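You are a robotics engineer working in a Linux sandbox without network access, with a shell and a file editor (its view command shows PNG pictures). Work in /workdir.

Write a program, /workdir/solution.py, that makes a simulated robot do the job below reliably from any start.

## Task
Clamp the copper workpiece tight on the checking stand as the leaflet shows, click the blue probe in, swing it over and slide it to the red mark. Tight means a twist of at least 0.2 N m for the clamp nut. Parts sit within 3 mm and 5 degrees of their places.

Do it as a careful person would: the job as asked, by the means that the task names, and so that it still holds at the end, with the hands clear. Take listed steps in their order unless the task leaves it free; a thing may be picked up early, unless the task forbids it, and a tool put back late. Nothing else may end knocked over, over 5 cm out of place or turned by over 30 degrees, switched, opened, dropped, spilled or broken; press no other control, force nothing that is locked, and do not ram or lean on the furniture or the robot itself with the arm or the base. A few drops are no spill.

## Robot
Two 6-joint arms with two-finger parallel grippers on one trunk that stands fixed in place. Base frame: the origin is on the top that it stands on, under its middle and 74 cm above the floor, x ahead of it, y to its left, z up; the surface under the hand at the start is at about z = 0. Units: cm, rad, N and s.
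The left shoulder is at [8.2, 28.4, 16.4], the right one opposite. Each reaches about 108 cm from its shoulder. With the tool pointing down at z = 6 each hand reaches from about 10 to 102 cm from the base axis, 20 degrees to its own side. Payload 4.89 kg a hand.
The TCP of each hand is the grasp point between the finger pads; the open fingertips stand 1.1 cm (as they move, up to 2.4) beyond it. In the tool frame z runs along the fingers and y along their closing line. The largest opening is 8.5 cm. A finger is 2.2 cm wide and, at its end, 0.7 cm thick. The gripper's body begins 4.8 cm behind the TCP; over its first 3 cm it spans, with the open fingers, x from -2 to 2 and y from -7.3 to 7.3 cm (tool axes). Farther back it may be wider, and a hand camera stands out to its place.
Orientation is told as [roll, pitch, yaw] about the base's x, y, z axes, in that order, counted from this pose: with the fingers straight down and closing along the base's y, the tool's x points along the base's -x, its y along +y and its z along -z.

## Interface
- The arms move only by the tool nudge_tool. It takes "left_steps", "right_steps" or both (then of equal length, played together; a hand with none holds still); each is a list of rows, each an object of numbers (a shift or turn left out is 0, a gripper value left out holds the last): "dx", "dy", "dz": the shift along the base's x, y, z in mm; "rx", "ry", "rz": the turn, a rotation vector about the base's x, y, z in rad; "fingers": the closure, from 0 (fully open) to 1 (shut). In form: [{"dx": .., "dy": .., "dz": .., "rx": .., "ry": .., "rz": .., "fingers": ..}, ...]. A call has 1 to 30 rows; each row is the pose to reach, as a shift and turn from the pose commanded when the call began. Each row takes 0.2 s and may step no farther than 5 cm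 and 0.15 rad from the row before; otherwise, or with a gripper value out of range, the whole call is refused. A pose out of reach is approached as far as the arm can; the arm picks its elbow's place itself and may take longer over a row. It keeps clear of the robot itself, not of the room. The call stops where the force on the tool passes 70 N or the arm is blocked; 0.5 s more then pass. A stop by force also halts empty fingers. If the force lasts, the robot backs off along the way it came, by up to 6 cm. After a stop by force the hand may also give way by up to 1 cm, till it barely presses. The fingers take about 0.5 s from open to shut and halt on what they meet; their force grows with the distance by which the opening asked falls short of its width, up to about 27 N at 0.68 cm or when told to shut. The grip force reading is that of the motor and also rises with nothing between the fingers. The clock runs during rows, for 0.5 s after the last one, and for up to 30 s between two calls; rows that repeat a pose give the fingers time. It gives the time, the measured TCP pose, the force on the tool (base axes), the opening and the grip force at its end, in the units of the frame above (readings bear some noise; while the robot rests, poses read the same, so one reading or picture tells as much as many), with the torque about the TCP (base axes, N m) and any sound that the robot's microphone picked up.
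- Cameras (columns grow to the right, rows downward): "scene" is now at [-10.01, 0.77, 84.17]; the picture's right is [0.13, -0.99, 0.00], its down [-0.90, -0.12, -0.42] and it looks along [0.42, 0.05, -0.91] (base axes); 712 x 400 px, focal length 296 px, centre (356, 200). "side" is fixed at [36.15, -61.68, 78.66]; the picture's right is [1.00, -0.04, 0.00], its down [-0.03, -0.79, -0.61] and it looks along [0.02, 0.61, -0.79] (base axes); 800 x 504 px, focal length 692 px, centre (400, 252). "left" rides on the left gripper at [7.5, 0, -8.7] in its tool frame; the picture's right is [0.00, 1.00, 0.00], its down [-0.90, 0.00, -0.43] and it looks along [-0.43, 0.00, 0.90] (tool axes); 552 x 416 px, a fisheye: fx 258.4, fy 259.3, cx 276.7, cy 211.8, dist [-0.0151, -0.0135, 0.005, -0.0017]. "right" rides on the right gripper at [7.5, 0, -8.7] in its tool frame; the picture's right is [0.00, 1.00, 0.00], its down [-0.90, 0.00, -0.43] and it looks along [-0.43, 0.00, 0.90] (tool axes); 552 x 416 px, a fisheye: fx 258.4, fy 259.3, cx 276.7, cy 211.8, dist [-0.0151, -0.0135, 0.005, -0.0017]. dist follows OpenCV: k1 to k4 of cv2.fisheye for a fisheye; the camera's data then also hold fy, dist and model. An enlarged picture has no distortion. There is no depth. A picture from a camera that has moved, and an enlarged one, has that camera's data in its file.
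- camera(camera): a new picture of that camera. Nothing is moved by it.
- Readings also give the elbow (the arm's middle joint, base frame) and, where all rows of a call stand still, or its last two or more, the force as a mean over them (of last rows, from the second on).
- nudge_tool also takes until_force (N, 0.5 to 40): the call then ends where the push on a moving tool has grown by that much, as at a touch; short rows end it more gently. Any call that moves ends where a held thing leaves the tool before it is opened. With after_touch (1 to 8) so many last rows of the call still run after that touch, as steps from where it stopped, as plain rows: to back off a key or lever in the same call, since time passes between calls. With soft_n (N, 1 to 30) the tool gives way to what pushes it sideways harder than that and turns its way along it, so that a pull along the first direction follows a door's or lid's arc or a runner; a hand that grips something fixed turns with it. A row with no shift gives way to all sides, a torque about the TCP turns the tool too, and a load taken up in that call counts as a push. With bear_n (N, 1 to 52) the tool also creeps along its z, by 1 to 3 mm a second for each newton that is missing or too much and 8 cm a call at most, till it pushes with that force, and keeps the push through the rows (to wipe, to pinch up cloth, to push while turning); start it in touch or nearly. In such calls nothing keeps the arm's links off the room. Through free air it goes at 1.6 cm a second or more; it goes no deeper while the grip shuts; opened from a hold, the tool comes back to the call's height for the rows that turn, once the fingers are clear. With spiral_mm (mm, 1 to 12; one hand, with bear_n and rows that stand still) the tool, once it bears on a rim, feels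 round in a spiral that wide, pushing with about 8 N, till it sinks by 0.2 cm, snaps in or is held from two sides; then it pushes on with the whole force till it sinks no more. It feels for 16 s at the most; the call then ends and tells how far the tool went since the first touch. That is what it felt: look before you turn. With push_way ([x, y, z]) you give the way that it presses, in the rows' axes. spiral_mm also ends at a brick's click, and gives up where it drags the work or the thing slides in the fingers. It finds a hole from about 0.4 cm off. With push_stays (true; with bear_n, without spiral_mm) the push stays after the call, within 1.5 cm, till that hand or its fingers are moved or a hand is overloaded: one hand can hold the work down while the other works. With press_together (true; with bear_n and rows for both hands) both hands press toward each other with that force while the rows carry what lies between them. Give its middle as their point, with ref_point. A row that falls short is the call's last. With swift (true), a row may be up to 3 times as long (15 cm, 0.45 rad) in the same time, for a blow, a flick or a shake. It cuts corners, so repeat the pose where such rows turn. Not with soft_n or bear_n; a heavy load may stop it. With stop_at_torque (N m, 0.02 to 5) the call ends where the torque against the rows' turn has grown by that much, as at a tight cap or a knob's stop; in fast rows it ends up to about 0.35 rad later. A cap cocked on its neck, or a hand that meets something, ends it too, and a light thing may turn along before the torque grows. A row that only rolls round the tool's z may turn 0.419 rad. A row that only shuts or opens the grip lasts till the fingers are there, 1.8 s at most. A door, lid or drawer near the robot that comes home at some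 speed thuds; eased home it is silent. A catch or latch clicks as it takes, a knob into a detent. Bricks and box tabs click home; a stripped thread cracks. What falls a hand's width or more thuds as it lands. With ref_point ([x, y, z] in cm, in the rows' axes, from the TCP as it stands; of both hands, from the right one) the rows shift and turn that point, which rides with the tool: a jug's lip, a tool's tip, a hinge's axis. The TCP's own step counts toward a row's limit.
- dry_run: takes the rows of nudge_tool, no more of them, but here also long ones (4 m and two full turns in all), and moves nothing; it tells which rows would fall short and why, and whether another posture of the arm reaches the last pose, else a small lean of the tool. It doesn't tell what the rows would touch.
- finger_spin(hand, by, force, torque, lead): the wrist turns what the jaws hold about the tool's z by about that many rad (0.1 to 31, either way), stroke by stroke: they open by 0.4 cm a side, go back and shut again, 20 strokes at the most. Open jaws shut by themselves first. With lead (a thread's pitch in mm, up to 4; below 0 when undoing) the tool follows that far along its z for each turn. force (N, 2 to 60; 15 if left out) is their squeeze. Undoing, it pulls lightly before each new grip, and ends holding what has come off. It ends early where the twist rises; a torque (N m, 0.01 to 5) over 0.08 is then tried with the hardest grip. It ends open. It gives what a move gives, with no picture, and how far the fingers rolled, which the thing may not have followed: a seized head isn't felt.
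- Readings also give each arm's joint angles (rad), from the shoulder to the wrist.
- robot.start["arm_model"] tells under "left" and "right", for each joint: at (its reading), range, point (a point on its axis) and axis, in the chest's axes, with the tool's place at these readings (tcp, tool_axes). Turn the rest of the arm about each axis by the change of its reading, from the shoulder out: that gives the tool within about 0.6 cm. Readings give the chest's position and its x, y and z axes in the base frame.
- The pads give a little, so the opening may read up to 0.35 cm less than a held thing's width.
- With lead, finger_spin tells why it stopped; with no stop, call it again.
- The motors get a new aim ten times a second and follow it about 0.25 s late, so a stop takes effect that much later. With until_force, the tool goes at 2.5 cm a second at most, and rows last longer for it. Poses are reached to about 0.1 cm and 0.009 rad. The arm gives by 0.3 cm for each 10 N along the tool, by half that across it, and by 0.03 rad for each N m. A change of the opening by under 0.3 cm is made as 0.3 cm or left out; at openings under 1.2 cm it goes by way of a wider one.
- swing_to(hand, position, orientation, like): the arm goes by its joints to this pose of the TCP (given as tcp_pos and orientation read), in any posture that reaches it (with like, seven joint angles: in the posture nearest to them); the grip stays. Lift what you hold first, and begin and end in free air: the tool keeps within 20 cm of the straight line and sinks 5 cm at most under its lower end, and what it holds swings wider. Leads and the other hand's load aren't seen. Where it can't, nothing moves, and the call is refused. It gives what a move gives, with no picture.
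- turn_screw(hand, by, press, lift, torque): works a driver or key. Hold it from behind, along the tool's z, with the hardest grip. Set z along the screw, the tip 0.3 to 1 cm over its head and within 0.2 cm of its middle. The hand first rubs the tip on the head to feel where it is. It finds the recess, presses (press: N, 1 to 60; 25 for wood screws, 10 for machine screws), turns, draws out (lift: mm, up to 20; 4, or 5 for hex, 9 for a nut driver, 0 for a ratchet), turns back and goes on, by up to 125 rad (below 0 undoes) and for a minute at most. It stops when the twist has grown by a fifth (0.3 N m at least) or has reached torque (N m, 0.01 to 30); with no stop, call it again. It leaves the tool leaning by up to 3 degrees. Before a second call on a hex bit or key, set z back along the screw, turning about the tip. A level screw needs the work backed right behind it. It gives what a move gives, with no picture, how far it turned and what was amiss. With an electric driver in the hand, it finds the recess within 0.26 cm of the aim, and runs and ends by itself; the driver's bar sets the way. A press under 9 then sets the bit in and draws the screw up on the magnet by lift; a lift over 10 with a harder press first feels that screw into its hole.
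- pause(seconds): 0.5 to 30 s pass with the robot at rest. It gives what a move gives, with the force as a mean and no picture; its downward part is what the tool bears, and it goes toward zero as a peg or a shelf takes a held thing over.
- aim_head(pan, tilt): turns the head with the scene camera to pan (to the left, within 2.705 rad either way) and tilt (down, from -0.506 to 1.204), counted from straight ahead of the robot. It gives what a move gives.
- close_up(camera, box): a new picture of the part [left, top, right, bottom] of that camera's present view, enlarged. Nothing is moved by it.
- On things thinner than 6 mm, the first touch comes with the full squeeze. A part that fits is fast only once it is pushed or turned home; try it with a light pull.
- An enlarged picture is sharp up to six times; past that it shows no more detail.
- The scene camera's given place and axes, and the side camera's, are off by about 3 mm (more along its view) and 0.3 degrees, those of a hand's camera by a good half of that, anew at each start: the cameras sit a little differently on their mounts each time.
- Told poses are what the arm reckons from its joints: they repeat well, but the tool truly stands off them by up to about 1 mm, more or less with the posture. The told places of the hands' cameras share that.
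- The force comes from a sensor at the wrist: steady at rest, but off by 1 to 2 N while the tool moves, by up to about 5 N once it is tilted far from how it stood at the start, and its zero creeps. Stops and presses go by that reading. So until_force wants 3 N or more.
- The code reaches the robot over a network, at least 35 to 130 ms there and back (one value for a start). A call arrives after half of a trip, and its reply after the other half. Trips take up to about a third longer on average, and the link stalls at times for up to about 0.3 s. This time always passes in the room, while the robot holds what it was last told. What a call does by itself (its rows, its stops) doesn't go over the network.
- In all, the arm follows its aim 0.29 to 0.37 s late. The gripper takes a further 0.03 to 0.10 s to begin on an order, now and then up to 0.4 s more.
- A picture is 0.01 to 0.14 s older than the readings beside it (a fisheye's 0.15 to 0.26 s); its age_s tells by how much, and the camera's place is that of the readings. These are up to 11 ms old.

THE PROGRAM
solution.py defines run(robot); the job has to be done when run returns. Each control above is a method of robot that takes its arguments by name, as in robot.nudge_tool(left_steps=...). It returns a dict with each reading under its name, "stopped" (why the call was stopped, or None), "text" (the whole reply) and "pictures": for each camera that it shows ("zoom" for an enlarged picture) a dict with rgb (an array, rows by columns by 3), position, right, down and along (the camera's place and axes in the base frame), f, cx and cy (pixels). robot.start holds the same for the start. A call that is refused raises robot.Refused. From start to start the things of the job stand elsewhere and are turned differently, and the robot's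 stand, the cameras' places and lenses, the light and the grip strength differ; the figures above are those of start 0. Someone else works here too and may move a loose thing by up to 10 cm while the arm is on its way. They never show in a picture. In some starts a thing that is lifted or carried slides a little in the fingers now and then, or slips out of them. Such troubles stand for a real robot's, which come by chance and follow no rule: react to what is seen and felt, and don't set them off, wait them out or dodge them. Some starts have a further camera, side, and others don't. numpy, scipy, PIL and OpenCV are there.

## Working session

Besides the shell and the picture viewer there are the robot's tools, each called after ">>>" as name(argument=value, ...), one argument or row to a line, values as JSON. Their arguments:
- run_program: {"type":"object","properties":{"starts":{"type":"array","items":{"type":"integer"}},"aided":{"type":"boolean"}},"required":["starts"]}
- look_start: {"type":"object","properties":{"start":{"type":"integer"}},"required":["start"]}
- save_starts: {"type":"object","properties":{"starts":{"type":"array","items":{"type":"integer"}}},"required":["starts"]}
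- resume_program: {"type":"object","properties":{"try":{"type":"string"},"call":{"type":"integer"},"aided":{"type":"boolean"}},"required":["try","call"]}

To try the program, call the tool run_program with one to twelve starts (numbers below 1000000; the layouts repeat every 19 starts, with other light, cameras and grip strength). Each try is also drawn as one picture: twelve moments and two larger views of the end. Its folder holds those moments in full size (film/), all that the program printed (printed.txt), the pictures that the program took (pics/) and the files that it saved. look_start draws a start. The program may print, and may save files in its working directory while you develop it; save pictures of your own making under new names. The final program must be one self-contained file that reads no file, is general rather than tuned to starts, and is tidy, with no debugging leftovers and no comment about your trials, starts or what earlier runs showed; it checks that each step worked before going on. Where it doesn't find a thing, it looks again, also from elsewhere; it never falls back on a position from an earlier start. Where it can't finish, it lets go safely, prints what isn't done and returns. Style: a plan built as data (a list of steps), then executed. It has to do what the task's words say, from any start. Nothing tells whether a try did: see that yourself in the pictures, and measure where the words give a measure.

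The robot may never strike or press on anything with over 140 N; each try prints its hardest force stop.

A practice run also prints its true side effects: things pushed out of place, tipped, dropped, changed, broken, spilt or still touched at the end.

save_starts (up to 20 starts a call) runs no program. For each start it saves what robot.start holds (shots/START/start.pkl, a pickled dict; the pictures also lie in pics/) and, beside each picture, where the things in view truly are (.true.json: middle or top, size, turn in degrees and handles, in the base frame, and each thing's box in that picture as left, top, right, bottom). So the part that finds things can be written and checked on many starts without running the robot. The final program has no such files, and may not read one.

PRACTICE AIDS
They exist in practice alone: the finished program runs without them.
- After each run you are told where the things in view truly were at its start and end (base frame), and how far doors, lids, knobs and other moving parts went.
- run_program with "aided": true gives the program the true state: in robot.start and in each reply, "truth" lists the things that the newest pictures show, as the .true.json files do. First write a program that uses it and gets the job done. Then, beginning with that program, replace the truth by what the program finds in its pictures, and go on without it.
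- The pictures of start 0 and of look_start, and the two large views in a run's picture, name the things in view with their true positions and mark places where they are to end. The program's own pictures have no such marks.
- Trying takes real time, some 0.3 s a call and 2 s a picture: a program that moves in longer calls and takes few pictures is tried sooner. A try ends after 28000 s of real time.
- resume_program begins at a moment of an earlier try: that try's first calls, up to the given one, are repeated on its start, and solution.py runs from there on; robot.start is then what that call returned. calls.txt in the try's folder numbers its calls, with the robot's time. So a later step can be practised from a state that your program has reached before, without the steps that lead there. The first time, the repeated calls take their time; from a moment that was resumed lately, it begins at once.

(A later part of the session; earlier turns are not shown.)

```bash
cd /workdir; cat src/60_worker.py
```

```text
# ------------------------------------------- getting about, looking, handling

LOOKOUT = (48, 26, 44)      # the left hand's place while the head looks at the table
ASIDE = (45, 50, 38)        # its place while the right hand works
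HUB = (28, 0, 0)            # over this point either hand can turn freely
STANDOFF = 7.0


class Worker:
    """The two hands at the bench, and their skills."""

    def __init__(self, robot):
        self.robot = robot
        self.sounds = []
        self.hands = [Hand(robot, name, self.sounds) for name in ("left", "right")]
        self.bench = Bench()
        self.head_mount = np.zeros(6)
        self.surveyed = False   # whether the bench's loose parts are up to date

    # -- getting about

    def routes(self, hand, goal):
        """Paths to the goal, as low as they can be: straight, then by the hub."""
        solids = self.bench.solids()

        def room(*path):
            return gaps(hand.balls(subdivided(path, 1.5, 0.1), hand.width, True), solids).min()

        def leg(start, end, lowest):
            for z in np.arange(lowest, max(lowest + 1, 45), 1.5):
                ends = [at_height(start, z), at_height(end, z)]
                if room(*ends) > 1.4:
                    return ends
            return ends

        start = hand.pose
        hub_in, hub_out = (pose_of(HUB, *pose[3:]) for pose in (start, goal))
        yield [*leg(start, goal, max(start[2], goal[2])), goal]
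        for lowest in (goal[2], 28):
            yield [*leg(start, hub_in, start[2]), *leg(hub_in, hub_out, max(lowest, goal[2])),
                   *leg(hub_out, goal, goal[2]), goal]

    def travel(self, hand, goal, *then):
        """Go to the goal, if it and the poses after it can be reached; tells whether."""
        for path in self.routes(hand, goal):
            if hand.can_follow([*path, *then]):
                start, hand.way_out = hand.pose, UP
                arrived = hand.follow(path)
                if hand.stopped:
                    raise Trouble(f"the {hand.name} hand was stopped on its way: {hand.stopped}")
                hand.way_back = [*path[::-1], start] if arrived else []
                return arrived
        return False

    def park(self, hand, place):
        goal = pose_of(np.multiply(place, (1, hand.side, 1)))
        if np.linalg.norm(hand.pose - goal) < 1 or self.travel(hand, goal):
            return
        if not (hand.way_back and hand.follow(hand.way_back) and self.travel(hand, goal)):
            raise Trouble(f"the {hand.name} arm cannot get out of the way")

    def hands_for(self, point):
        """The nearer hand, then the other one, each with the bench to itself."""
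        for hand, idle in (self.hands, self.hands[::-1])[::1 if point[1] > -3 else -1]:
            self.park(idle, ASIDE)
            yield hand

    def approach(self, hand, targets, starts, costs, width, solids):
        """Go to the start of the best way in to a target that is clear and in reach.

        Returns that target's index, or None.
        """
        stages = [shifted(targets, share * (starts - targets)[:, :3] + 0.25 * UP)
                  for share in (0, 0.15, 0.3, 0.5, 0.75, 1)]
        room = np.min([gaps(hand.balls(stage, width), solids) for stage in stages], 0)
        twist = abs(targets[:, 3] - hand.heading(targets))
        costs = (costs + (np.maximum(1.5 - room, 0) ** 2).sum(1) + 0.1 * twist ** 2
                 + 0.2 * np.minimum(abs(targets[:, 3] - hand.pose[3]), 0.5))
        costs[(room.min(1) < 0.2) | (twist > 2.9)] = np.inf
        wrists = backed(targets, 24)[:, :3]
        for _ in range(40):
            index = costs.argmin()
            start, target = starts[index], targets[index]
            if np.isinf(costs[index]):
                break
            near = np.linalg.norm(hand.pose - start) < 1.0 and hand.can_follow([start, target])
            if near:
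                hand.settle(start)
            if near or hand.may_reach(target) and self.travel(hand, start, target):
                if not near: log("approach", hand.name, target, "room", room[index].min(), "cost", costs[index], "try", _)  #DEV
                hand.way_out = unit(start[:3] - target[:3] + 0.01 * UP)
                return index
            alike = np.linalg.norm(wrists - wrists[index], axis=1) < 3
            costs += np.where(abs(targets[:, 3] - target[3]) < 0.3, np.inf, 3.0) ** alike - 1
        log("no approach", hand.name, targets[0], "tries", _, "room", room.min(1).max())  #DEV
        return None

    def withdraw(self, hand, distance=STANDOFF):
        """Draw the hand back the way it came."""
        start = hand.pose
        hand.follow([shifted(start, distance * hand.way_out)], 2.0)
        if np.linalg.norm(hand.pose[:3] - start[:3]) < distance / 2:
            raise Trouble(f"the {hand.name} hand was stopped drawing back: {hand.stopped}")

    # -- looking

    def head_views(self, *areas):
        """With the arms out of sight, an enlarged picture of each area from the head."""
        for hand in sorted(self.hands, key=lambda hand: hand.pose[2]):
            self.park(hand, LOOKOUT)
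        return head_views(self.robot, self.head_mount, areas)

    def survey(self):
        xs, ys = np.linspace(*AREA[:, 0], 4), np.linspace(*AREA[:, 1], 3)
        tiles = [np.array([[xs[i] - 2, ys[j] - 2], [xs[i + 1] + 3, ys[j + 1] + 2]])
                 for i in range(3) for j in range(2)]
        overview, *views = self.head_views(OVERVIEW, *tiles)
        self.bench.find_loose(overview, views)
        self.surveyed = True
        log("survey", *(f"{p.name} {[(round(float(s), 2), q.round(1).tolist()) for s, q in f]}" for p, f in self.bench.loose.items()))  #DEV

    def look_round(self, part, spot):
        """Look for a part with a hand's camera, from above a spot on the table."""
        poses = np.vstack([with_yaws((spot + 22 * UP)[None], around(2.4, 0.4), lean) for lean in (0, 0.3)])
        poses = shifted(poses, -0.7 * (axes_of(poses) @ Hand.CAMERA) * [1, 1, 0])
        bench = self.bench
        for hand in self.hands_for(spot):
            hand.open_to(OPEN)
            if self.approach(hand, poses, poses, 3 * poses[:, 4], OPEN, bench.solids()) is not None:
                view = hand.look(spot, 14)
                found = bench.search_all(part, view, area_round(spot, 13))
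                bench.rank(part, [pair for pair in found if pair[0] > part.match - 0.07] + bench.loose[part])
                log("look round", spot, [(round(float(s), 2), q.round(1).tolist()) for s, q in bench.loose[part]])  #DEV
                note("round", view, part=part.name, hand=hand.pose, spot=spot)  #DEV
                return

    def locate(self, part):
        """The best (score, pose) of a loose part, looked for all over the table if need be."""
        bench = self.bench
        if not self.surveyed:
            self.survey()
        start, bench.lost_at = bench.lost_at, None
        if start is None:
            start = bench.stand[:3]
        else:
            self.look_round(part, start)
        spots = start + grid(ORIGIN, x=around(64, 16), y=around(80, 16))[:, :3]
        spots = spots[((spots[:, :2] > AREA[0]) & (spots[:, :2] < AREA[1])).all(1)]
        for solid in (*TRUNK, leaflet_solid(bench.leaflet)):
            spots = spots[solid.distance(spots + 2 * UP) > -1.5]
        for spot in spots[np.argsort(np.linalg.norm(spots - start, axis=1))]:
            if not bench.loose[part]:
                self.look_round(part, spot)
        if not bench.loose[part]:
            self.surveyed, bench.doubted = False, []
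            raise Trouble(f"the {part.name} is nowhere to be seen")
        return bench.loose[part][0]

    def lose_track(self, pose):
        """Note that a part is somewhere near this pose, and others may have moved."""
        self.bench.lost_at, self.surveyed = pose[:3] * [1, 1, 0], False

    def examine(self, hand, part, pose):
        """A part's exact pose from close by, or None if it is not about there."""
        view = hand.look(pose[:3], max(part.half) + 3)
        found = self.bench.search_all(part, view, area_round(pose, 3))
        score, seen = best_of((score + 0.12 * max(1 - np.linalg.norm((seen - pose)[:3]), 0) - 0.06, seen)
                              for score, seen in found)
        if seen is not None:
            spread = [0.2, 0.2, 0, 0.05 * part.has_heading(seen), 0]
            seen = polished(view, part.outline, seen, spread, 0.06)[1]
        log("examine", part.name, score, seen, None if seen is None else seen - pose, truth(part))  #DEV
        note("examine", view, part=part.name, hand=hand.pose, pose=seen)  #DEV
        return seen if score > part.match else None

    # -- handling

    def reach_over(self, part, pose):
        """Bring a hand in line with its grip on a part; returns the hand and that grip, or None."""
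        grips = part.grips(pose, self.bench.floor_under(part, pose))
        starts, leans = backed(grips, STANDOFF), abs(grips[:, 4])
        solids = self.bench.solids(but=pose)
        eyes = starts[:, :3] + axes_of(starts) @ Hand.CAMERA
        costs = 12.0 * (leans == 0) if pose[4] else 8 * (leans > 0) + 6 * leans
        costs += 2.0 * (gaps(sight_lines(eyes, pose[:3]), solids).min(1) < 0.5)
        for other in self.bench.blocked:
            costs += 6.0 * ((np.linalg.norm(grips[:, :3] - other[:3], axis=1) < 1.5)
                            & (abs(wrapped(grips[:, 3] - other[3], np.pi)) < 0.5))
        spans = part.spans(pose, grips)
        for span in dict.fromkeys(spans):
            fitting = np.where(spans == span, costs, np.inf)
            for hand in self.hands_for(pose):
                for width in (span + 1.4, span + 0.7):
                    if abs(hand.width - width) > 0.3:
                        hand.open_to(width)
                    index = self.approach(hand, grips, starts, fitting, width, solids)
                    if index is not None:
                        return hand, grips[index]
        return None

    def line_up(self, part):
        """Get a hand over a part, as seen from close by; returns the hand, its grip and the part's pose."""
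        for _ in range(10):
            score, pose = self.locate(part)
            hand, grip = self.reach_over(part, pose) or (None, None)
            seen = hand and self.examine(hand, part, pose)
            if seen is None:
                self.bench.doubt(part, pose)
                if hand and part.is_sure(score):
                    self.lose_track(pose)
                continue
            self.bench.replace(part, pose, seen)
            grips = part.grips(seen, self.bench.floor_under(part, seen))
            changes = np.linalg.norm((grips - grip) * [1, 1, 1, 3, 3], axis=1)
            if seen[4] == pose[4] and changes.min() < 0.4:
                return hand, grips[changes.argmin()], seen
        raise Trouble(f"no hand gets at the {part.name}")

    def pick_up(self, part):
        """Find a part, grip it and lift it; returns the hand."""
        hand, grip, pose = self.line_up(part)
        hand.settle(backed(grip, STANDOFF))
        reached = hand.feel(grip) < 0.3
        if reached:
            hand.shut()
        else:
            self.bench.blocked.append(grip)
        log("gripped", hand.pose, hand.pose - grip, hand.width, hand.force, _G)  #DEV
        if not (reached and hand.spans(part.spans(pose, grip))):
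            self.let_go(hand)
            self.lose_track(pose)
            raise Trouble(f"the fingers did not get round the {part.name}")
        hand.hold = Hold.between(hand.pose, part, pose)
        self.bench.replace(part, pose, None)
        lifted = shifted(hand.pose, UP)
        hand.follow([lifted, backed(lifted, 5 if part is PROBE else 2.5)], 1.0)
        self.measure_hold(hand)
        hand.check_grip()
        return hand

    def measure_hold(self, hand):
        """See how the part sits in the fingers now."""
        hold = hand.hold
        view = hand.look(carried(hand.pose, hold.local)[:3], max(hold.part.half) + 1.5)
        note("hold", view, part=hold.part.name, hand=hand.pose, local=hold.local, width=hand.width)  #DEV
        if hand.spans(2 * hold.part.half[1]):
            hold.local = hold.seen_in(view, hand.pose)

    def carry_over(self, hand, seat, height, solids):
        """Carry the held part to this height over its seat, allowing for how it has slid.

        Returns the hand's pose for the part in the seat, or None.
        """
        for _ in range(3):
            targets = hand.hold.hand_poses(seat)
            index = self.approach(hand, targets, shifted(targets, height * UP), 0, hand.width + 1.2, solids)
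            if index is None:
                break
            self.measure_hold(hand)
            home = hand.hold.hand_pose(seat, targets[index, 3])
            if np.linalg.norm((home - targets[index]) * [1, 1, 1, 5, 5]) < 0.5:
                return home
        return None

    def let_go(self, hand):
        """Open the fingers a little and draw the hand back."""
        hand.open_to(min(hand.width + 1.2, OPEN))
        hand.hold = None
        self.withdraw(hand)

    def lower(self, hand, home, entry, push):
        """Lower the held part till it bears, feeling for the way in if it catches.

        Tells whether it got home.
        """
        hand.settle(shifted(home, (entry + 0.8) * UP))
        hand.wait()
        free_force = hand.force
        hand.feel(shifted(home, -0.5 * UP), 4.0, 0.15)
        log("touch", hand.pose - home, hand.force - free_force, bool(hand.stopped))  #DEV
        for _ in range(6):
            level = hand.pose[2]
            hand.press(push)
            log("press", hand.pose - home, hand.force - free_force, bool(hand.stopped))  #DEV
            if hand.pose[2] > level - 0.25 or hand.pose[2] < home[2] + 0.2:
                break
        if entry and hand.pose[2] - home[2] > 0.5:
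            hand.press(push, spiral_mm=4)
            log("spiral", hand.pose - home, hand.force - free_force, hand.stopped)  #DEV
        hand.ease(free_force)
        return abs(hand.pose[2] - home[2]) < 0.5

    def resting_places(self, hand):
        """Where the held part may be left, as (pose, entry): upright if it can be, at worst as it is."""
        part, bench = hand.hold.part, self.bench
        if part is PROBE:
            yield from ((at_height(holder.pose, part.perch), 4.0) for holder in bench.holder)
        spots = level_grid(np.array([[18, -20], [44, 22]]), 1.0, 2.0).reshape(-1, 3)
        room = np.min([solid.distance(spots) for solid in bench.solids()[1:]], 0)
        costs = (0.03 * np.linalg.norm(spots - hand.pose[:3], axis=1)
                 + 0.1 * np.maximum(abs(spots[:, 1]) - 10, 0) - np.minimum(room, part.half[0] + 8))
        yaw = bench.stand[3] + np.copysign(QUARTER, np.sin(hand.pose[3] + hand.hold.local[3]))
        lowest = min(hand.hold.balls()[:, 2].min(), -finger_reach(hand.width))
        for z, pitch in (*part.rests, (hand.hold.local[2] - lowest, hand.hold.local[4])):
            for _, spot in best_apart(spots, -costs, 5, 4):
                yield pose_of((*spot[:2], z), yaw, pitch), 0

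    def set_down(self, hand):
        """Leave the held part where it is safe and can be picked up again."""
        part = hand.hold.part
        for place, entry in self.resting_places(hand):
            home = self.carry_over(hand, shifted(place, 0.3 * UP), entry + 2.5, self.bench.solids(but=place))
            if home is not None and (self.lower(hand, shifted(home, -0.3 * UP), entry, 3) or not entry):
                pose = carried(hand.pose, hand.hold.local)
                log("set down", pose, hand.force)  #DEV
                self.bench.replace(part, None, pose_of((*pose[:2], place[2]), pose[3], place[4]))
                if not entry and (place[2], place[4]) not in part.rests:
                    self.lose_track(pose)
                self.let_go(hand)
                return
        raise Trouble(f"there is no free spot for the {part.name}")
```

```bash
cd /workdir; cat src/70_job.py src/90_plan.py src/95_dev.py; cat tmp/x_slip.py; cat tmp/ds.py; cat tmp/replay.py; cat tmp/t_diff.py
```

```text
# ----------------------------------------------------------------- the job

FIRM_TWIST = 0.38       # N m
SWING_SLACK = 0.015     # rad


@dataclass
class Seat:
    """Where a part goes on the stand, and how it goes in."""
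    part: Part
    spot: tuple     # its middle once it is in
    entry: float    # how far it goes in after it first meets its counterpart
    push: float     # N
    yaw: float = 0.0

    def on(self, frame):
        """The part's pose in the seat, if the spot is given in this frame."""
        return moved(frame, self.spot) + [0, 0, 0, self.yaw, 0]


class Job(Worker):
    """The steps of the job."""

    twist = 0.0     # the most that the nut has been felt to take
    upset = False   # whether a step has gone wrong and left the hands anyhow

    def get_bearings(self):
        """Find the stand and the leaflet, and gauge each camera on the stand."""
        for hand in self.hands:
            hand.follow([at_height(hand.pose, max(hand.pose[2], 42))])
        for hand in self.hands:
            hand.follow([pose_of(np.multiply(LOOKOUT, (1, hand.side, 1)))])
        overview, = head_views(self.robot, np.zeros(6), [OVERVIEW])
        views = chain([overview], (hand.look(np.mean(AREA, 0) @ np.eye(2, 3), 40) for hand in self.hands))
        view = next((view for view in views if self.bench.find_fixtures(view)), None)
        if view is None:
            raise Trouble("the checking stand and the leaflet are not to be seen")
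        self.bench.swing = self.bench.find_swing_arm(view)[1][3] - self.bench.stand[3]
        for hand in self.hands_for(self.bench.stand):
            self.gauge_hand(hand)

        def sighting(mount):
            overview.correct(mount)
            return [(overview, STAND, self.bench.stand)]

        self.head_mount = fit(sighting, np.zeros(6), [0.3, 0.3, 0.5] + [0.005] * 3, (0.35, 0.2, 0.15))
        overview.correct(self.head_mount)
        self.bench.swing = self.bench.find_swing_arm(view)[1][3] - self.bench.stand[3]
        log("bearings", self.bench.stand, self.bench.leaflet, np.degrees(self.bench.swing))  #DEV

    def gauge_hand(self, hand):
        """Views of the stand from several sides tell its pose and the camera's mount."""
        stand, views = self.bench.stand, []
        for yaw, z in ((0, 26), (1.5, 17.5), (0, 17.5), (-1.5, 17.5)):
            if self.travel(hand, pose_of(point_on(stand, (-5.5, 0, z)), yaw * hand.side)):
                views.append(hand.look(point_on(stand, (-3.5, 0, PLATE_TOP)), 11))

        def sightings(values):
            for view in views:
                view.correct(values[5:])
            return [(view, STAND, values[:5]) for view in views]

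        if len(views) < 3:
            raise Trouble(f"the {hand.name} hand cannot look at the stand")
        values = fit(sightings, [*stand, *hand.mount], [0.5, 0.5, 0, 0.02, 0, 0.2, 0.2, 0.25] + [0.004] * 3,
                     (0.3, 0.2, 0.12, 0.07, 0.04))
        scores = [view.score(outline, pose, 0.04)[0] for view, outline, pose in sightings(values)]
        log("gauge", hand.name, values[:5], values[5:8], 1000 * values[8:], np.array(scores))  #DEV
        if min(scores) < 0.5:
            raise Trouble(f"the {hand.name} camera does not show the stand clearly")
        self.bench.stand = hand.stand = values[:5]
        hand.mount = values[5:]

    def bring(self, part, seat_of, height):
        """Fetch a part and hold it at this height over its seat, with a straight grip.

        Returns the hand and its pose for the part in the seat.
        """
        for _ in range(6):
            hand = self.pick_up(part)
            if hand.hold.is_straight():
                home = self.carry_over(hand, seat_of(hand), height, self.bench.solids())
                hand.check_grip()
                if home is not None and hand.hold.is_straight():
                    return hand, home
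            self.set_down(hand)
        raise Trouble(f"the {part.name} cannot be held straight over its place")

    def insert(self, hand, home, entry, push):
        if not self.lower(hand, home, entry, push):
            raise Trouble(f"the {hand.hold.part.name} does not go in")
        hand.check_grip()

    def sees_in_seat(self, hand, part, seat, proud=0.0):
        """Whether the part is in its seat, or up to that much higher; seen from several sides if need be."""
        outline = part.outline.above(PLATE_TOP - seat[2])
        spread = [0.05, 0.05, 0.3, 0.02 * part.has_heading(seat), 0]
        for pose in hand.pose + np.outer((0, 0.9, -0.9), (0, 0, 0, 1, 0)):
            if np.allclose(pose, hand.pose) or self.travel(hand, pose):
                view = hand.look(seat[:3], max(part.half) + 2)
                score, seen = best_of(polished(view, outline, shifted(seat, z * UP), spread, 0.1)
                                      for z in {0, proud})
                log("seated", part.name, score, seen - seat)  #DEV
                note("seated", view, part=part.name, hand=hand.pose, pose=seat)  #DEV
                miss = seen[:3] - seat[:3] - np.clip(seen[2] - seat[2], 0, proud) * UP
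                if score > part.match and np.linalg.norm(miss) < 0.25:
                    return True
        return False

    def check_seat(self, hand, part, seat):
        if not self.sees_in_seat(hand, part, seat):
            self.lose_track(seat)
            raise Trouble(f"the {part.name} is not in its place")
        self.bench.note_fitted(part, seat)

    def has_fallen_in(self, part, seat, proud=0.0):
        """Whether a part that was lost near its seat turns out to be in it."""
        bench = self.bench
        if bench.lost_at is None or np.linalg.norm(bench.lost_at[:2] - seat[:2]) > 5:
            return False
        over = pose_of(seat[:3] + (part.half[2] + 9) * UP)
        for hand in self.hands_for(seat):
            hand.open_to(6)
            if self.travel(hand, over) and self.sees_in_seat(hand, part, seat, proud):
                bench.note_fitted(part, seat)
                bench.lost_at = None
                return True
        return False

    def fit_part(self, seat):
        if self.has_fallen_in(seat.part, seat.on(self.bench.stand)):
            return
        hand, home = self.bring(seat.part, lambda hand: seat.on(hand.stand), seat.entry + 2)
        self.insert(hand, home, seat.entry, seat.push)
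        self.let_go(hand)
        self.check_seat(hand, seat.part, seat.on(hand.stand))

    def screw_on(self, seat):
        """Stand the nut on the stud's end, and run it down till it turns no more."""
        if self.has_fallen_in(NUT, seat.on(self.bench.stand), seat.entry):
            return
        hand, start = self.bring(NUT, lambda hand: shifted(seat.on(hand.stand), seat.entry * UP), 2)
        self.insert(hand, start, 0, seat.push)
        hand.hold = None
        for _ in range(5):
            self.twist = hand.spin(12, 15, FIRM_TWIST)
            log("spin", self.twist, hand.pose - start, hand.force)  #DEV
            if self.twist:
                break
            hand.settle(at_height(hand.pose, max(hand.pose[2], start[2] - seat.entry + 0.1)))
        self.withdraw(hand)
        self.check_seat(hand, NUT, seat.on(hand.stand))

    def tighten(self, needed):
        """Give the nut more strokes, gripped by all its height; then try it with that twist."""
        nut = self.bench.place_of(NUT)
        hand = min(self.hands, key=lambda hand: np.linalg.norm(hand.pose[:3] - nut[:3]))
        grips = with_yaws((nut[:3] + (finger_reach(2.6) - 0.58) * UP)[None], around(1.6, 0.2))
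        hand.open_to(3.8)
        index = self.approach(hand, grips, backed(grips, 3), 0, 3.8, self.bench.solids(but=nut))
        if index is None or hand.feel(grips[index]) > 0.3:
            raise Trouble("the fingers do not get round the nut")

        def strokes(depth, angle, torque):
            hand.settle(pose_of(grips[index, :3] - depth * UP, hand.pose[3]))
            return hand.spin(angle, 60, torque)

        for _ in range(3):
            if strokes(0.22, 2.5, FIRM_TWIST) >= FIRM_TWIST:
                break
        self.twist = max(self.twist, strokes(0, 1, needed))
        log("tighten", self.twist, hand.pose, hand.force)  #DEV
        self.withdraw(hand)
        if self.twist < needed:
            raise Trouble(f"the nut has not been felt to take a twist of {needed} N m")
        if not self.sees_in_seat(hand, NUT, nut):
            raise Trouble("the nut is not down on the washer")

    def watch_swing_arm(self, hand):
        """Read the arm's angle with a hand's camera; returns the view and the arm's frame."""
        bench = self.bench
        view = hand.look(point_on(bench.arm_frame(), (-7, 0, SCALE_TOP)), 9)
        score, frame = bench.find_swing_arm(view)
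        log("swing arm", score, frame - bench.arm_frame(0), np.degrees(frame[3] - bench.stand[3]))  #DEV
        note("swing", view, hand=hand.pose, frame=frame)  #DEV
        if score < 0.45:
            raise Trouble("the swing arm is not to be seen clearly")
        bench.set_swing(frame[3] - bench.stand[3], bench.travel)
        return view, frame

    def click_in(self, seat):
        bench = self.bench
        if self.has_fallen_in(PROBE, seat.on(bench.slide_frame()), 0.3):
            return
        hand, home = self.bring(PROBE, lambda _: seat.on(bench.slide_frame()), seat.entry + 3)
        view, frame = self.watch_swing_arm(hand)
        score, slide = find_slide(view, frame)
        log("slide", score, slide - frame)  #DEV
        if score < 0.3:
            raise Trouble("the probe's socket is not to be seen clearly")
        bench.set_swing(bench.swing, np.linalg.norm(slide[:2] - frame[:2]))
        self.insert(hand, hand.hold.hand_pose(seat.on(slide), home[3]), seat.entry, 8)
        free_force = hand.force
        hand.press(seat.push)
        log("click", hand.pose - home, hand.force)  #DEV
        hand.ease(free_force)
        if not self.clicked():
            self.measure_hold(hand)
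            miss = carried(hand.pose, hand.hold.local) - seat.on(slide)
            if np.linalg.norm(miss * [1, 1, 1, 0, 8]) > 0.7:
                raise Trouble("the probe has missed its socket")
        bench.follow_socket(carried(hand.pose, hand.hold.local))
        self.let_go(hand)
        self.check_seat(hand, PROBE, seat.on(bench.slide_frame()))

    def press_home(self, push):
        """If the probe's catch has not been heard to take, press on the probe's end."""
        top = shifted(self.bench.place_of(PROBE), (PROBE.half[2] + finger_reach(0)) * UP)
        tops = with_yaws(top[None, :3], around(1.6, 0.4))
        if self.clicked():
            return
        for hand in self.hands_for(top):
            hand.shut()
            solids = self.bench.solids(but=self.bench.place_of(PROBE))
            index = self.approach(hand, tops, backed(tops, 3), 0, 0, solids)
            if index is not None:
                hand.feel(backed(tops[index], -0.5))
                hand.press(push)
                log("press home", hand.pose - tops[index], hand.force)  #DEV
                self.withdraw(hand, 3)
                break
        if not self.clicked():
            raise Trouble("the probe has not clicked in")

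    def clicked(self):
        """Whether the last thing heard from the probe's catch was that it took."""
        return [sound for sound in self.sounds if sound in ("snap", "pop")][-1:] == ["snap"]

    def swing_home(self):
        bench = self.bench

        def at_knob(swing):
            return moved(bench.arm_frame(swing), (*KNOB, KNOB_TOP + 0.8))

        for hand in self.hands_for(at_knob(bench.swing)):
            hand.open_to(2.4)
            over = backed(at_knob(bench.swing), 6)
            if self.travel(hand, over, *(at_knob(swing) for swing in np.linspace(bench.swing, 0, 4))):
                break
        else:
            raise Trouble("no hand can swing the arm")
        self.watch_swing_arm(hand)
        hand.settle(backed(at_knob(bench.swing), 3))
        hand.wait()
        free_force = hand.force
        if hand.feel(at_knob(bench.swing)) > 0.3:
            raise Trouble("the fingers do not get round the knob")
        arc = [*np.arange(bench.swing, 0.05, -0.035), *np.arange(0.05, -0.1, -0.01)]
        hand.play(np.array([at_knob(swing) for swing in arc]), until_force=7)
        log("swung", hand.pose - at_knob(0), hand.force - free_force, bool(hand.stopped))  #DEV
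        hand.ease(free_force)
        bench.set_swing(max(hand.pose[3] - bench.stand[3], 0), bench.travel)
        self.let_go(hand)
        self.watch_swing_arm(hand)
        if abs(bench.swing) > SWING_SLACK:
            raise Trouble("the arm has not swung all the way")

    def way_to_mark(self, hand):
        """How far outward the slide has to go for its pointer to meet the red mark."""
        view, frame = self.watch_swing_arm(hand)
        mark, pointer = (place_on_scale(view, frame, colour) for colour in ("red", "yellow"))
        log("mark", mark, pointer)  #DEV
        if mark is None or pointer is None:
            raise Trouble("the pointer and the red mark are not to be seen")
        self.bench.set_swing(self.bench.swing, pointer + SOCKET[0])
        return mark - pointer

    def slide_to_mark(self):
        """Push the probe along with the open fingers either side of it."""
        bench, play = self.bench, 0.5

        def at_probe(way=0.0):
            return moved(bench.slide_frame(), (SOCKET[0] - way, SOCKET[1], 12.6)) + [0, 0, 0, QUARTER, 0]

        for hand in self.hands_for(shifted(at_probe(), (0, -20, 0))):
            hand.open_to(2 * (PROBE.half[1] + play))
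            if self.travel(hand, backed(at_probe(), STANDOFF), at_probe()):
                break
        else:
            raise Trouble("no hand can reach the probe")
        way, lags = self.way_to_mark(hand), {1: play + 0.06, -1: play + 0.06}
        for _ in range(5):
            if abs(way) < 0.1:
                break
            direction, goal = np.sign(way), at_probe(way)
            hand.settle(backed(at_probe(), 6))
            if hand.feel(at_probe()) > 0.3:
                raise Trouble("the fingers do not get round the probe")
            hand.feel(at_probe(way + direction * lags[direction]), 10, 0.15)
            log("slid", hand.pose - goal, hand.force)  #DEV
            hand.follow([goal, backed(goal, STANDOFF)], 1.0)
            way = self.way_to_mark(hand)
            lags[direction] += np.clip(0.5 * direction * way, -0.1, 0.1)
        if abs(way) > 0.18:
            raise Trouble("the pointer does not stay at the red mark")

    def clear_hands(self):
        for hand in sorted(self.hands, key=lambda hand: hand.pose[2]):
            self.park(hand, LOOKOUT)

    def recover(self):
        """After a step has gone wrong: empty the hands safely and draw them back."""
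        for hand in self.hands:
            hand.wait()
            if hand.hold and hand.width < 0.4:
                hand.hold = None
                self.lose_track(hand.pose)
            if hand.hold:
                self.set_down(hand)
            elif hand.pose[2] < 20:
                hand.follow([shifted(hand.pose, STANDOFF * hand.way_out)], 2.0)
        self.upset = False


# ---------------------------------------------------------------- the plan

PLAN = [
    ("find the checking stand", Job.get_bearings),
    ("put in the first pin", Job.fit_part, Seat(PIN, (*HOLES[0], 2.1), entry=1.4, push=12)),
    ("put in the second pin", Job.fit_part, Seat(PIN, (*HOLES[1], 2.1), entry=1.4, push=12)),
    ("lay the workpiece on the pins", Job.fit_part,
     Seat(WORKPIECE, (*np.mean(HOLES, 0), 2.8), entry=2.3, push=12, yaw=-QUARTER)),
    ("put the washer on the stud", Job.fit_part, Seat(WASHER, (*STUD, 3.4), entry=1.1, push=5)),
    ("screw the nut on", Job.screw_on, Seat(NUT, (*STUD, 4.35), entry=0.68, push=5)),
    ("tighten the nut", Job.tighten, 0.2),
    ("put the probe in its socket", Job.click_in, Seat(PROBE, (*SOCKET, 9.8), entry=5.0, push=23)),
    ("see that the probe has clicked in", Job.press_home, 28),
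    ("swing the probe over", Job.swing_home),
    ("slide the probe to the red mark", Job.slide_to_mark),
    ("see that the probe is still in", Job.press_home, 28),
    ("clear the hands", Job.clear_hands),
]
ATTEMPTS = 8


def attempt(job, title, action, *arguments):
    """Carry out one step, trying again after a mishap; tells whether it is done."""
    for _ in range(ATTEMPTS):
        try:
            if job.upset:
                job.recover()
            action(job, *arguments)
            print(f"Done: {title}.")
            return True
        except (Trouble, job.robot.Refused) as trouble:
            print(f"Setback while trying to {title}: {trouble}.")
            job.upset = True
    return False


def run(robot):
    job = Job(robot)
    dev_start(job)  #DEV
    for number, step in enumerate(PLAN):
        if not attempt(job, *step):
            attempt(job, *PLAN[-1])
            print("Not done:", "; ".join(title for title, *_ in PLAN[number:-1] or [step]) + ".")
            return
    print("The job is done.")
#DEVFILE
np.set_printoptions(suppress=True, linewidth=200, precision=2)
_J = []
_T = []
_G = []
def dev_start(job):
    import time
    _J[:] = [job, time.time(), 0]
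    open("log.txt", "w").close()
    r = job.robot
    class Counting:
        def __getattr__(self, k):
            v = getattr(r, k)
            if not callable(v) or k == "Refused": return v
            def call(**kw):
                _J[2] += 1
                out = v(**kw)
                if "clock" in out: _J[3:] = [out["clock"]]
                if out.get("truth"): _T[:] = out["truth"]
                _G[:] = [out.get("left_grasp_force"), out.get("right_grasp_force")]
                if out.get("stopped") and "as much as was asked" not in str(out["stopped"]) and k != "finger_spin": log("STOP", k, out["stopped"])
                if "heard" in out["text"]: log("HEARD", k, [l for l in out["text"].split("\n") if "heard" in l])
                return out
            return call
    job.robot = Counting()
    for h in job.hands: h.robot = job.robot
def log(*a):
    if _J:
        with open("log.txt", "a") as f:
            _print("[%d %.0f]" % (_J[2], (_J[3:] or [0])[0]), *(round(float(v), 2) if isinstance(v, (float, np.floating)) else v for v in a), file=f)
import builtins
_print = builtins.print
def print(*a, **k):
    if not _J: return _print(*a, **k)
    log(*a)
    if not _J or not a[0].startswith("Done"): _print(*(str(v)[:150] if _J else v for v in a))
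def truth(part):
    return [(t["centre"], t["yaw"], t["tilt"]) for t in _T if part.name in t["name"] and "leaflet" not in t["name"] and "slide" not in t["name"]]
_N = []
def note(kind, view, **data):
    import pickle
    if not _J: return
    pic = dict(view.picture); pic["rgb"] = cv2.imencode(".png", np.asarray(pic["rgb"], np.uint8))[1]
    _N.append(dict(kind=kind, call=_J[2], picture=pic, mount=view.mount, stand=_J[0].bench.stand, truth=list(_T), **data))
    pickle.dump(_N, open("notes.pkl", "wb"))


_run, _travel = run, Worker.travel
_left = []
_rng = []
def travel(self, hand, goal, *then):
    if hand.hold and hand.hold.part in _left and hand.hold.is_straight():
        rng = _rng[0]
        for path in self.routes(hand, goal):
            if hand.can_follow([*path, *then]):
                _left.remove(hand.hold.part)
                poses = subdivided([hand.pose, *path], 2.5, 0.08)
                k = len(poses) if rng.random() < 0.3 else int(len(poses) * rng.uniform(0.3, 1))
                hand.play(poses[:k])
                log("=========== DROP", hand.hold.part.name, hand.pose, k, len(poses))
                hand.open_to(hand.width + 1.0); hand.wait(); hand.shut()
                raise Trouble("dropped for a test")
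    return _travel(self, hand, goal, *then)
Worker.travel = travel
def run(robot):
    _rng[:] = [np.random.default_rng(int(abs(robot.start["left_tcp_pos"][0] * 100 + robot.start["right_tcp_pos"][1] * 1000)))]
    _left[:] = [PIN, PIN, WORKPIECE, WASHER, NUT, PROBE]
    _run(robot)
_look_round = Worker.look_round
def look_round(self, part, spot):
    _left.append(None)
    if _left.count(None) > 30: raise SystemError("too long a search")
    return _look_round(self, part, spot)
Worker.look_round = look_round
import glob,json,cv2,numpy as np
def load(f):
    j=json.load(open(f[:-4]+'.json')); p={k:(np.array(v) if isinstance(v,list) else v) for k,v in j.items()}
    p['rgb']=cv2.imread(f)[...,::-1].copy(); p['file']=f; return p
def dataset():
    for d in sorted(glob.glob('/workdir/runs/02[67]_start*')):
        P=[load(f) for f in sorted(glob.glob(d+'/pics/*zoom.png'))]
        T=json.load(open(d+'/truth.json'))
        w=[t for t in T if t['name']=='clamp washer'][0]['centre']
        stand=np.array([w[0]-11.5,w[1]-16.0,0,0,0])
        hand=P[7:]
        cal=[i for i in range(len(hand)) if hand[i]['position'][2]>34]
        yield dict(dir=d,n=int(d.split('start')[1]),truth=T,stand=stand,over=P[0],tiles=P[1:7],
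           cal={'left':hand[cal[0]:cal[0]+4],'right':hand[cal[1]:cal[1]+4]},
           parts={'left':hand[cal[0]+4:cal[1]],'right':hand[cal[1]+5:]},swing=hand[cal[1]+4])
def draw(view,items,crop=None,scale=1):
    im=cv2.resize(view.picture['rgb'][...,::-1].copy(),None,fx=scale,fy=scale,interpolation=cv2.INTER_CUBIC)
    for o,p in items:
        px,n,s=(a[0] for a in view.trace(o,np.array(p,float)[None]))
        for q,m in zip(px[s],n[s]):
            q=(q+.5)*scale-.5; t=m[::-1]*[1,-1]*2
            cv2.line(im,tuple(int(v*16) for v in q-t),tuple(int(v*16) for v in q+t),(0,255,0),1,cv2.LINE_AA,4)
    return im
def rect(view,pose,x0,x1,y0,y1,z,res=.02,gridstep=1):
    import solution as S
    ys=np.arange(y1,y0,-res); xs=np.arange(x1,x0,-res)
    L=np.stack(np.broadcast_arrays(xs[:,None],ys[None],z),-1)
    im=view.sample(view.rgb,view.project(S.point_on(pose,L)))[...,::-1].clip(0,255).astype(np.uint8).copy()
    for x in np.arange(np.ceil(x0),x1,gridstep):
        r=int(round((x1-x)/res)); im[r:r+1,::6]=(0,255,255); cv2.putText(im,'%g'%x,(0,r),0,.4,(0,255,255))
    for y in np.arange(np.ceil(y0),y1,gridstep):
        c=int(round((y1-y)/res)); im[::6,c:c+1]=(0,255,255); cv2.putText(im,'%g'%y,(c,12),0,.4,(0,255,255))
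    return im
def notes(*pats):
    import pickle, solution as S
    for pat in pats:
        for f in sorted(glob.glob('/workdir/runs/'+pat+'/notes.pkl')):
            for n in pickle.load(open(f,'rb')):
                n['picture']['rgb']=cv2.imdecode(n['picture']['rgb'],1); n['view']=S.View(n['picture'],n['mount']); n['run']=f.split('/')[-2]
                if 'part' in n: n['part']=getattr(S,n['part'].upper())
                yield n
def sheet(ims,cols,size,f='/workdir/tmp/m.png'):
    ims=[cv2.resize(i,(size,size),interpolation=cv2.INTER_AREA) for i in ims]; ims+=[ims[0]*0]*(-len(ims)%cols)
    cv2.imwrite(f,np.vstack([np.hstack(ims[i:i+cols]) for i in range(0,len(ims),cols)]))
def label(im,t): cv2.putText(im,t,(4,24),0,.8,(0,255,255),2); return im
import sys,time; sys.path[:0]=['.','tmp']
from ds import *
from solution import *
import re
def replay(run, nth=0):
    """bench + views of the nth survey in a run"""
    F=[f for f in sorted(glob.glob('runs/%s/pics/*zoom.png'%run)) if json.load(open(f[:-4]+'.json'))['position'][2]>70]
    txt=open('runs/%s/log.txt'%run).read()
    st=np.array(re.search(r'bearings \[(.*?)\]',txt)[1].split(),float)
    ov=View(load(F[0]))
    def sighting(m): ov.correct(m); return [(ov,STAND,st)]
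    mount=fit(sighting,np.zeros(6),[.3,.3,.5]+[.005]*3,(.35,.2,.15)); ov.correct(mount)
    B=Bench(); B.find_fixtures(ov); B.stand=st; B.swing=B.find_swing_arm(ov)[1][3]-B.stand[3]
    V=[View(load(f),mount) for f in F[1+7*nth:8+7*nth]]
    return B,V
import sys,time; sys.path[:0]=['.','tmp']
from replay import *
for run,nth in [a.split(':') for a in sys.argv[1:]]:
    B,V0=replay(run,0); B.wanted=[WORKPIECE,PROBE,NUT,WASHER]; B.find_loose(V0[0],V0[1:]); B.wanted+=[PIN,PIN]
    for k in nth.split(','):
        _,V=replay(run,int(k))
        D=[View({**v.picture,'rgb':128+v.rgb-v0.rgb},v.mount) for v,v0 in zip(V[1:],V0[1:])]
        t0=time.time()
        found=B.search(PIN,D,sum(B.stances(PIN,B.floors(PIN)),[]))
        ranked=best_apart(np.array([p for _,p in found]),np.array([s for s,_ in found]),1.5,5) if found else []
        print(run,k,'%.1fs'%(time.time()-t0),[(round(float(s),2),p[[0,1,2,3]].round(2).tolist()) for s,p in ranked],flush=True)
```

```bash
cd /workdir; ls runs | tail -20; grep -n "examine workpiece\|set down\|DROP\|survey\|look round" runs/042_start62/log.txt | cut -c1-260 | head -60; cat tmp/t_inv.py
```

```text
038_start63
038_start82
039_start45
039_start46
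039_start51
039_start54
040_start45
040_start47
040_start48
040_start49
040_start53
040_start56
041_start57
041_start59
041_start60
041_start62
042_start57
042_start59
042_start60
042_start62
5:[61 84] survey workpiece [(0.69, [17.6, 6.0, 0.8, 4.4, 0.0]), (0.32, [16.5, 3.1, 0.8, 1.2, 0.0])] probe [(0.85, [22.0, -18.1, 6.6, 0.0, 0.0])] nut [(0.9, [47.0, 17.8, 0.8, 0.0, 0.0])] washer [(1.03, [39.4, 15.4, 2.1, 0.0, 0.0])] pin [(0.68, [35.8, 34.2, 1.5,
10:[83 137] =========== DROP pin [31.12 10.95 11.34  0.   -0.  ] 13 23
12:[104 155] survey workpiece [(0.7, [17.6, 6.0, 0.8, 4.4, 0.0]), (0.31, [16.5, 3.1, 0.8, 1.2, 0.0])] probe [(0.85, [22.0, -18.1, 6.6, 0.0, 0.0])] nut [(0.89, [47.0, 17.8, 0.8, 0.0, 0.0])] washer [(1.03, [39.4, 15.4, 2.1, 0.0, 0.0])] pin [(0.66, [27.7, 26.7, 1
14:[112 196] look round [31.13 10.96  0.  ] [(0.66, [27.7, 26.7, 1.5, 0.0, 0.0]), (0.53, [32.3, 7.6, 3.5, 0.0, 0.0]), (0.34, [40.8, -10.3, 0.5, 1.4, 1.6]), (0.32, [16.7, -27.8, 0.5, 0.2, 1.6]), (0.29, [10.9, -0.3, 0.5, -0.1, 1.6])]
19:[132 237] =========== DROP pin [27.85 -5.29  8.33 -0.01 -0.01] 19 19
27:[188 311] survey workpiece [(0.67, [17.6, 6.1, 0.8, 4.3, 0.0]), (0.32, [16.5, 3.1, 0.8, 1.2, 0.0])] probe [(0.85, [22.0, -18.1, 6.6, 0.0, 0.0])] nut [(0.9, [47.0, 17.8, 0.8, 0.0, 0.0])] washer [(1.04, [39.4, 15.4, 2.1, 0.0, 0.0])] pin [(0.33, [16.7, -27.8, 
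29:[196 352] look round [27.85 -5.28  0.  ] [(0.56, [28.9, -5.5, 2.5, -0.0, 1.6]), (0.33, [16.7, -27.8, 0.5, 0.2, 1.6]), (0.33, [40.8, -10.3, 0.5, 1.4, 1.6]), (0.29, [46.5, 15.7, 0.5, -0.1, 1.6]), (0.29, [10.9, -0.2, 0.5, -0.1, 1.6])]
38:[226 410] set down [18.05 -8.04  1.47  1.17 -0.  ] [ 1.6 -1.6  1.4]
68:[301 519] look round [36.19  0.02  0.  ] [(0.5, [32.7, 6.7, 3.5, 0.0, 0.0]), (0.36, [31.4, 9.3, 1.5, 0.0, 0.0])]
83:[345 595] set down [18.07 -8.08  1.64 -1.37 -0.01] [-1.3 -0.9  2.2]
95:[396 677] examine workpiece 0.84 [17.67  6.1   0.8   4.35  0.  ] [0.06 0.05 0.   0.   0.  ] [([17.7, 6.1, 0.8], -111.0, 0)]
98:[410 704] =========== DROP workpiece [23.85  2.16  8.89 -1.72 -0.01] 6 10
106:[461 769] survey workpiece [(0.6, [17.4, 1.9, 0.8, 4.7, 0.0]), (0.35, [17.5, -1.2, 0.8, 1.6, 0.0])] probe [(0.86, [22.0, -18.1, 6.6, 0.0, 0.0])] nut [(0.9, [47.0, 17.8, 0.8, 0.0, 0.0])] washer [(1.03, [39.4, 15.4, 2.1, 0.0, 0.0])]
108:[469 790] look round [23.84  2.15  0.  ] [(0.91, [17.3, 1.9, 0.8, 1.6, 3.2]), (0.43, [19.6, 2.1, 5.7, -0.0, 1.6]), (0.38, [17.3, -1.1, 0.8, -1.6, 3.2]), (0.38, [19.6, 0.5, 5.7, -0.0, 1.6]), (0.37, [19.6, 3.8, 5.7, -0.0, 1.6])]
110:[475 802] examine workpiece 0.64 [17.35  1.94  0.75  1.57  3.2 ] [ 0.03 -0.01  0.    0.    0.  ] [([17.4, 1.9, 0.8], -90.0, 176)]
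123:[500 852] set down [30.03 14.09  5.7   1.57  1.57] [ 1.4  2.2 -6.5]
125:[507 860] examine workpiece 0.69 [28.3  14.6   5.7   3.    1.57] [-1.74  0.51  0.    1.42  0.  ] [([30.1, 13.9, 5.7], -174.0, 90)]
127:[512 872] examine workpiece 0.74 [30.02 13.04  5.7   4.46  1.57] [ 1.72 -1.56  0.    1.46  0.  ] [([30.1, 13.9, 5.7], -174.0, 90)]
129:[518 881] examine workpiece 0.81 [28.27 13.79  5.7   3.09  1.57] [-1.75  0.75  0.   -1.37  0.  ] [([30.1, 13.9, 5.7], -174.0, 90)]
131:[524 893] examine workpiece 0.0 None None [([30.1, 13.9, 5.7], -174.0, 90)]
132:[538 904] survey workpiece [] probe [(0.85, [22.0, -18.1, 6.6, 0.0, 0.0])] nut [(0.89, [47.0, 17.8, 0.8, 0.0, 0.0])] washer [(1.04, [39.4, 15.4, 2.1, 0.0, 0.0])]
134:[546 922] look round [28.27 13.79  0.  ] []
135:[554 929] look round [28.27 13.79  0.  ] []
137:[560 935] look round [12.27 13.79  0.  ] []
139:[566 941] look round [28.27 -2.21  0.  ] []
141:[572 947] look round [28.27 29.79  0.  ] []
143:[578 952] look round [44.27 13.79  0.  ] []
145:[584 958] look round [44.27 29.79  0.  ] []
147:[590 964] look round [12.27 29.79  0.  ] []
149:[596 970] look round [12.27 -2.21  0.  ] []
151:[602 976] look round [44.27 -2.21  0.  ] []
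153:[611 990] look round [ 28.27 -18.21   0.  ] []
157:[621 1003] look round [ 44.27 -18.21   0.  ] []
163:[633 1018] look round [ 12.27 -18.21   0.  ] []
167:[643 1031] look round [ 28.27 -34.21   0.  ] []
169:[649 1036] look round [ 44.27 -34.21   0.  ] []
173:[669 1054] survey workpiece [] probe [(0.85, [22.0, -18.1, 6.6, 0.0, 0.0])] nut [(0.9, [47.0, 17.8, 0.8, 0.0, 0.0])] washer [(1.04, [39.4, 15.4, 2.1, 0.0, 0.0])]
175:[677 1072] look round [36.19  0.02  0.  ] []
177:[683 1078] look round [20.19  0.02  0.  ] [(0.67, [28.0, 13.7, 5.7, 2.5, 1.6])]
179:[689 1085] examine workpiece 0.79 [31.06 14.46  5.7   1.11  1.57] [ 3.09  0.71  0.   -1.41  0.  ] [([30.1, 13.9, 5.7], -174.0, 90)]
181:[695 1097] examine workpiece 0.85 [28.06 13.88  5.7   2.47  1.57] [-2.99 -0.58  0.    1.36  0.  ] [([30.1, 13.9, 5.7], -174.0, 90)]
183:[701 1110] examine workpiece 0.56 [29.54 15.36  5.7   1.07  1.57] [ 1.47  1.48  0.   -1.4   0.  ] [([30.1, 13.9, 5.7], -174.0, 90)]
185:[707 1122] examine workpiece 0.86 [28.47 14.43  5.7   2.57  1.57] [-1.07 -0.93  0.    1.5   0.  ] [([30.1, 13.9, 5.7], -174.0, 90)]
187:[713 1134] examine workpiece 0.57 [27.11 14.32  5.7   4.05  1.57] [-1.35 -0.11  0.    1.47  0.  ] [([30.1, 13.9, 5.7], -174.0, 90)]
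189:[719 1146] examine workpiece 0.66 [28.31 14.17  5.7   2.39  1.57] [ 1.19 -0.16  0.   -1.66  0.  ] [([30.1, 13.9, 5.7], -174.0, 90)]
191:[724 1154] examine workpiece 0.82 [31.69 14.2   5.7   0.97  1.57] [ 3.38  0.03  0.   -1.41  0.  ] [([30.1, 13.9, 5.7], -174.0, 90)]
193:[730 1166] examine workpiece 0.88 [27.86 14.81  5.7  -0.83  1.57] [-3.83  0.61  0.   -1.8   0.  ] [([30.1, 13.9, 5.7], -174.0, 90)]
195:[736 1181] examine workpiece 0.69 [28.28 13.42  5.7   3.99  1.57] [ 0.42 -1.39  0.    4.82  0.  ] [([30.1, 13.9, 5.7], -174.0, 90)]
197:[742 1195] examine workpiece 0.83 [27.69 13.46  5.7   2.46  1.57] [-0.58  0.04  0.   -1.52  0.  ] [([30.1, 13.9, 5.7], -174.0, 90)]
200:[750 1210] examine workpiece 0.67 [28.28 13.38  5.7   4.03  1.57] [ 0.59 -0.08  0.    1.57  0.  ] [([30.1, 13.9, 5.7], -174.0, 90)]
202:[755 1220] examine workpiece 0.78 [28.02 13.75  5.7   2.58  1.57] [-0.26  0.37  0.   -1.46  0.  ] [([30.1, 13.9, 5.7], -174.0, 90)]
204:[761 1230] examine workpiece 0.72 [30.51 14.67  5.7   1.15  1.57] [ 2.49  0.92  0.   -1.42  0.  ] [([30.1, 13.9, 5.7], -174.0, 90)]
206:[767 1243] examine workpiece 0.86 [27.61 14.59  5.7  -0.59  1.57] [-2.9  -0.08  0.   -1.74  0.  ] [([30.1, 13.9, 5.7], -174.0, 90)]
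208:[772 1253] examine workpiece 0.38 [30.1  13.98  5.7   1.57  1.57] [ 2.5  -0.61  0.    2.16  0.  ] [([30.1, 13.9, 5.7], -174.0, 90)]
209:[786 1267] survey workpiece [] probe [(0.85, [22.0, -18.1, 6.6, 0.0, 0.0])] nut [(0.9, [47.0, 17.8, 0.8, 0.0, 0.0])] washer [(1.04, [39.4, 15.4, 2.1, 0.0, 0.0])]
211:[794 1285] look round [27.61 14.59  0.  ] []
212:[802 1293] look round [27.61 14.59  0.  ] []
214:[808 1299] look round [43.61 14.59  0.  ] []
216:[814 1305] look round [27.61 30.59  0.  ] []
import sys,time; sys.path[:0]=['.','tmp']
from ds import *
from solution import *
k=0
for n in notes(*sys.argv[1:]):
    if n['kind']=='examine' and n['part'] is WORKPIECE:
        t=[t for t in n['truth'] if t['name'].endswith('workpiece')][0]
        if t['tilt']>90:
            k+=1
            if k%3!=1: continue
        t0=time.time()
        res=[best_of(find_part(n['view'],WORKPIECE,TABLE,z,p,area_round(np.array(t['centre']),3),TRUNK)) for z,p in WORKPIECE.rests]
        s,p=best_of(res)
        print(n['run'],n['call'],'tilt',t['tilt'],np.array([r[0] for r in res]),p[:3]-t['centre'],round(np.degrees(wrapped(p[3]))),t['yaw'],'%.1f s'%(time.time()-t0),flush=True)
```

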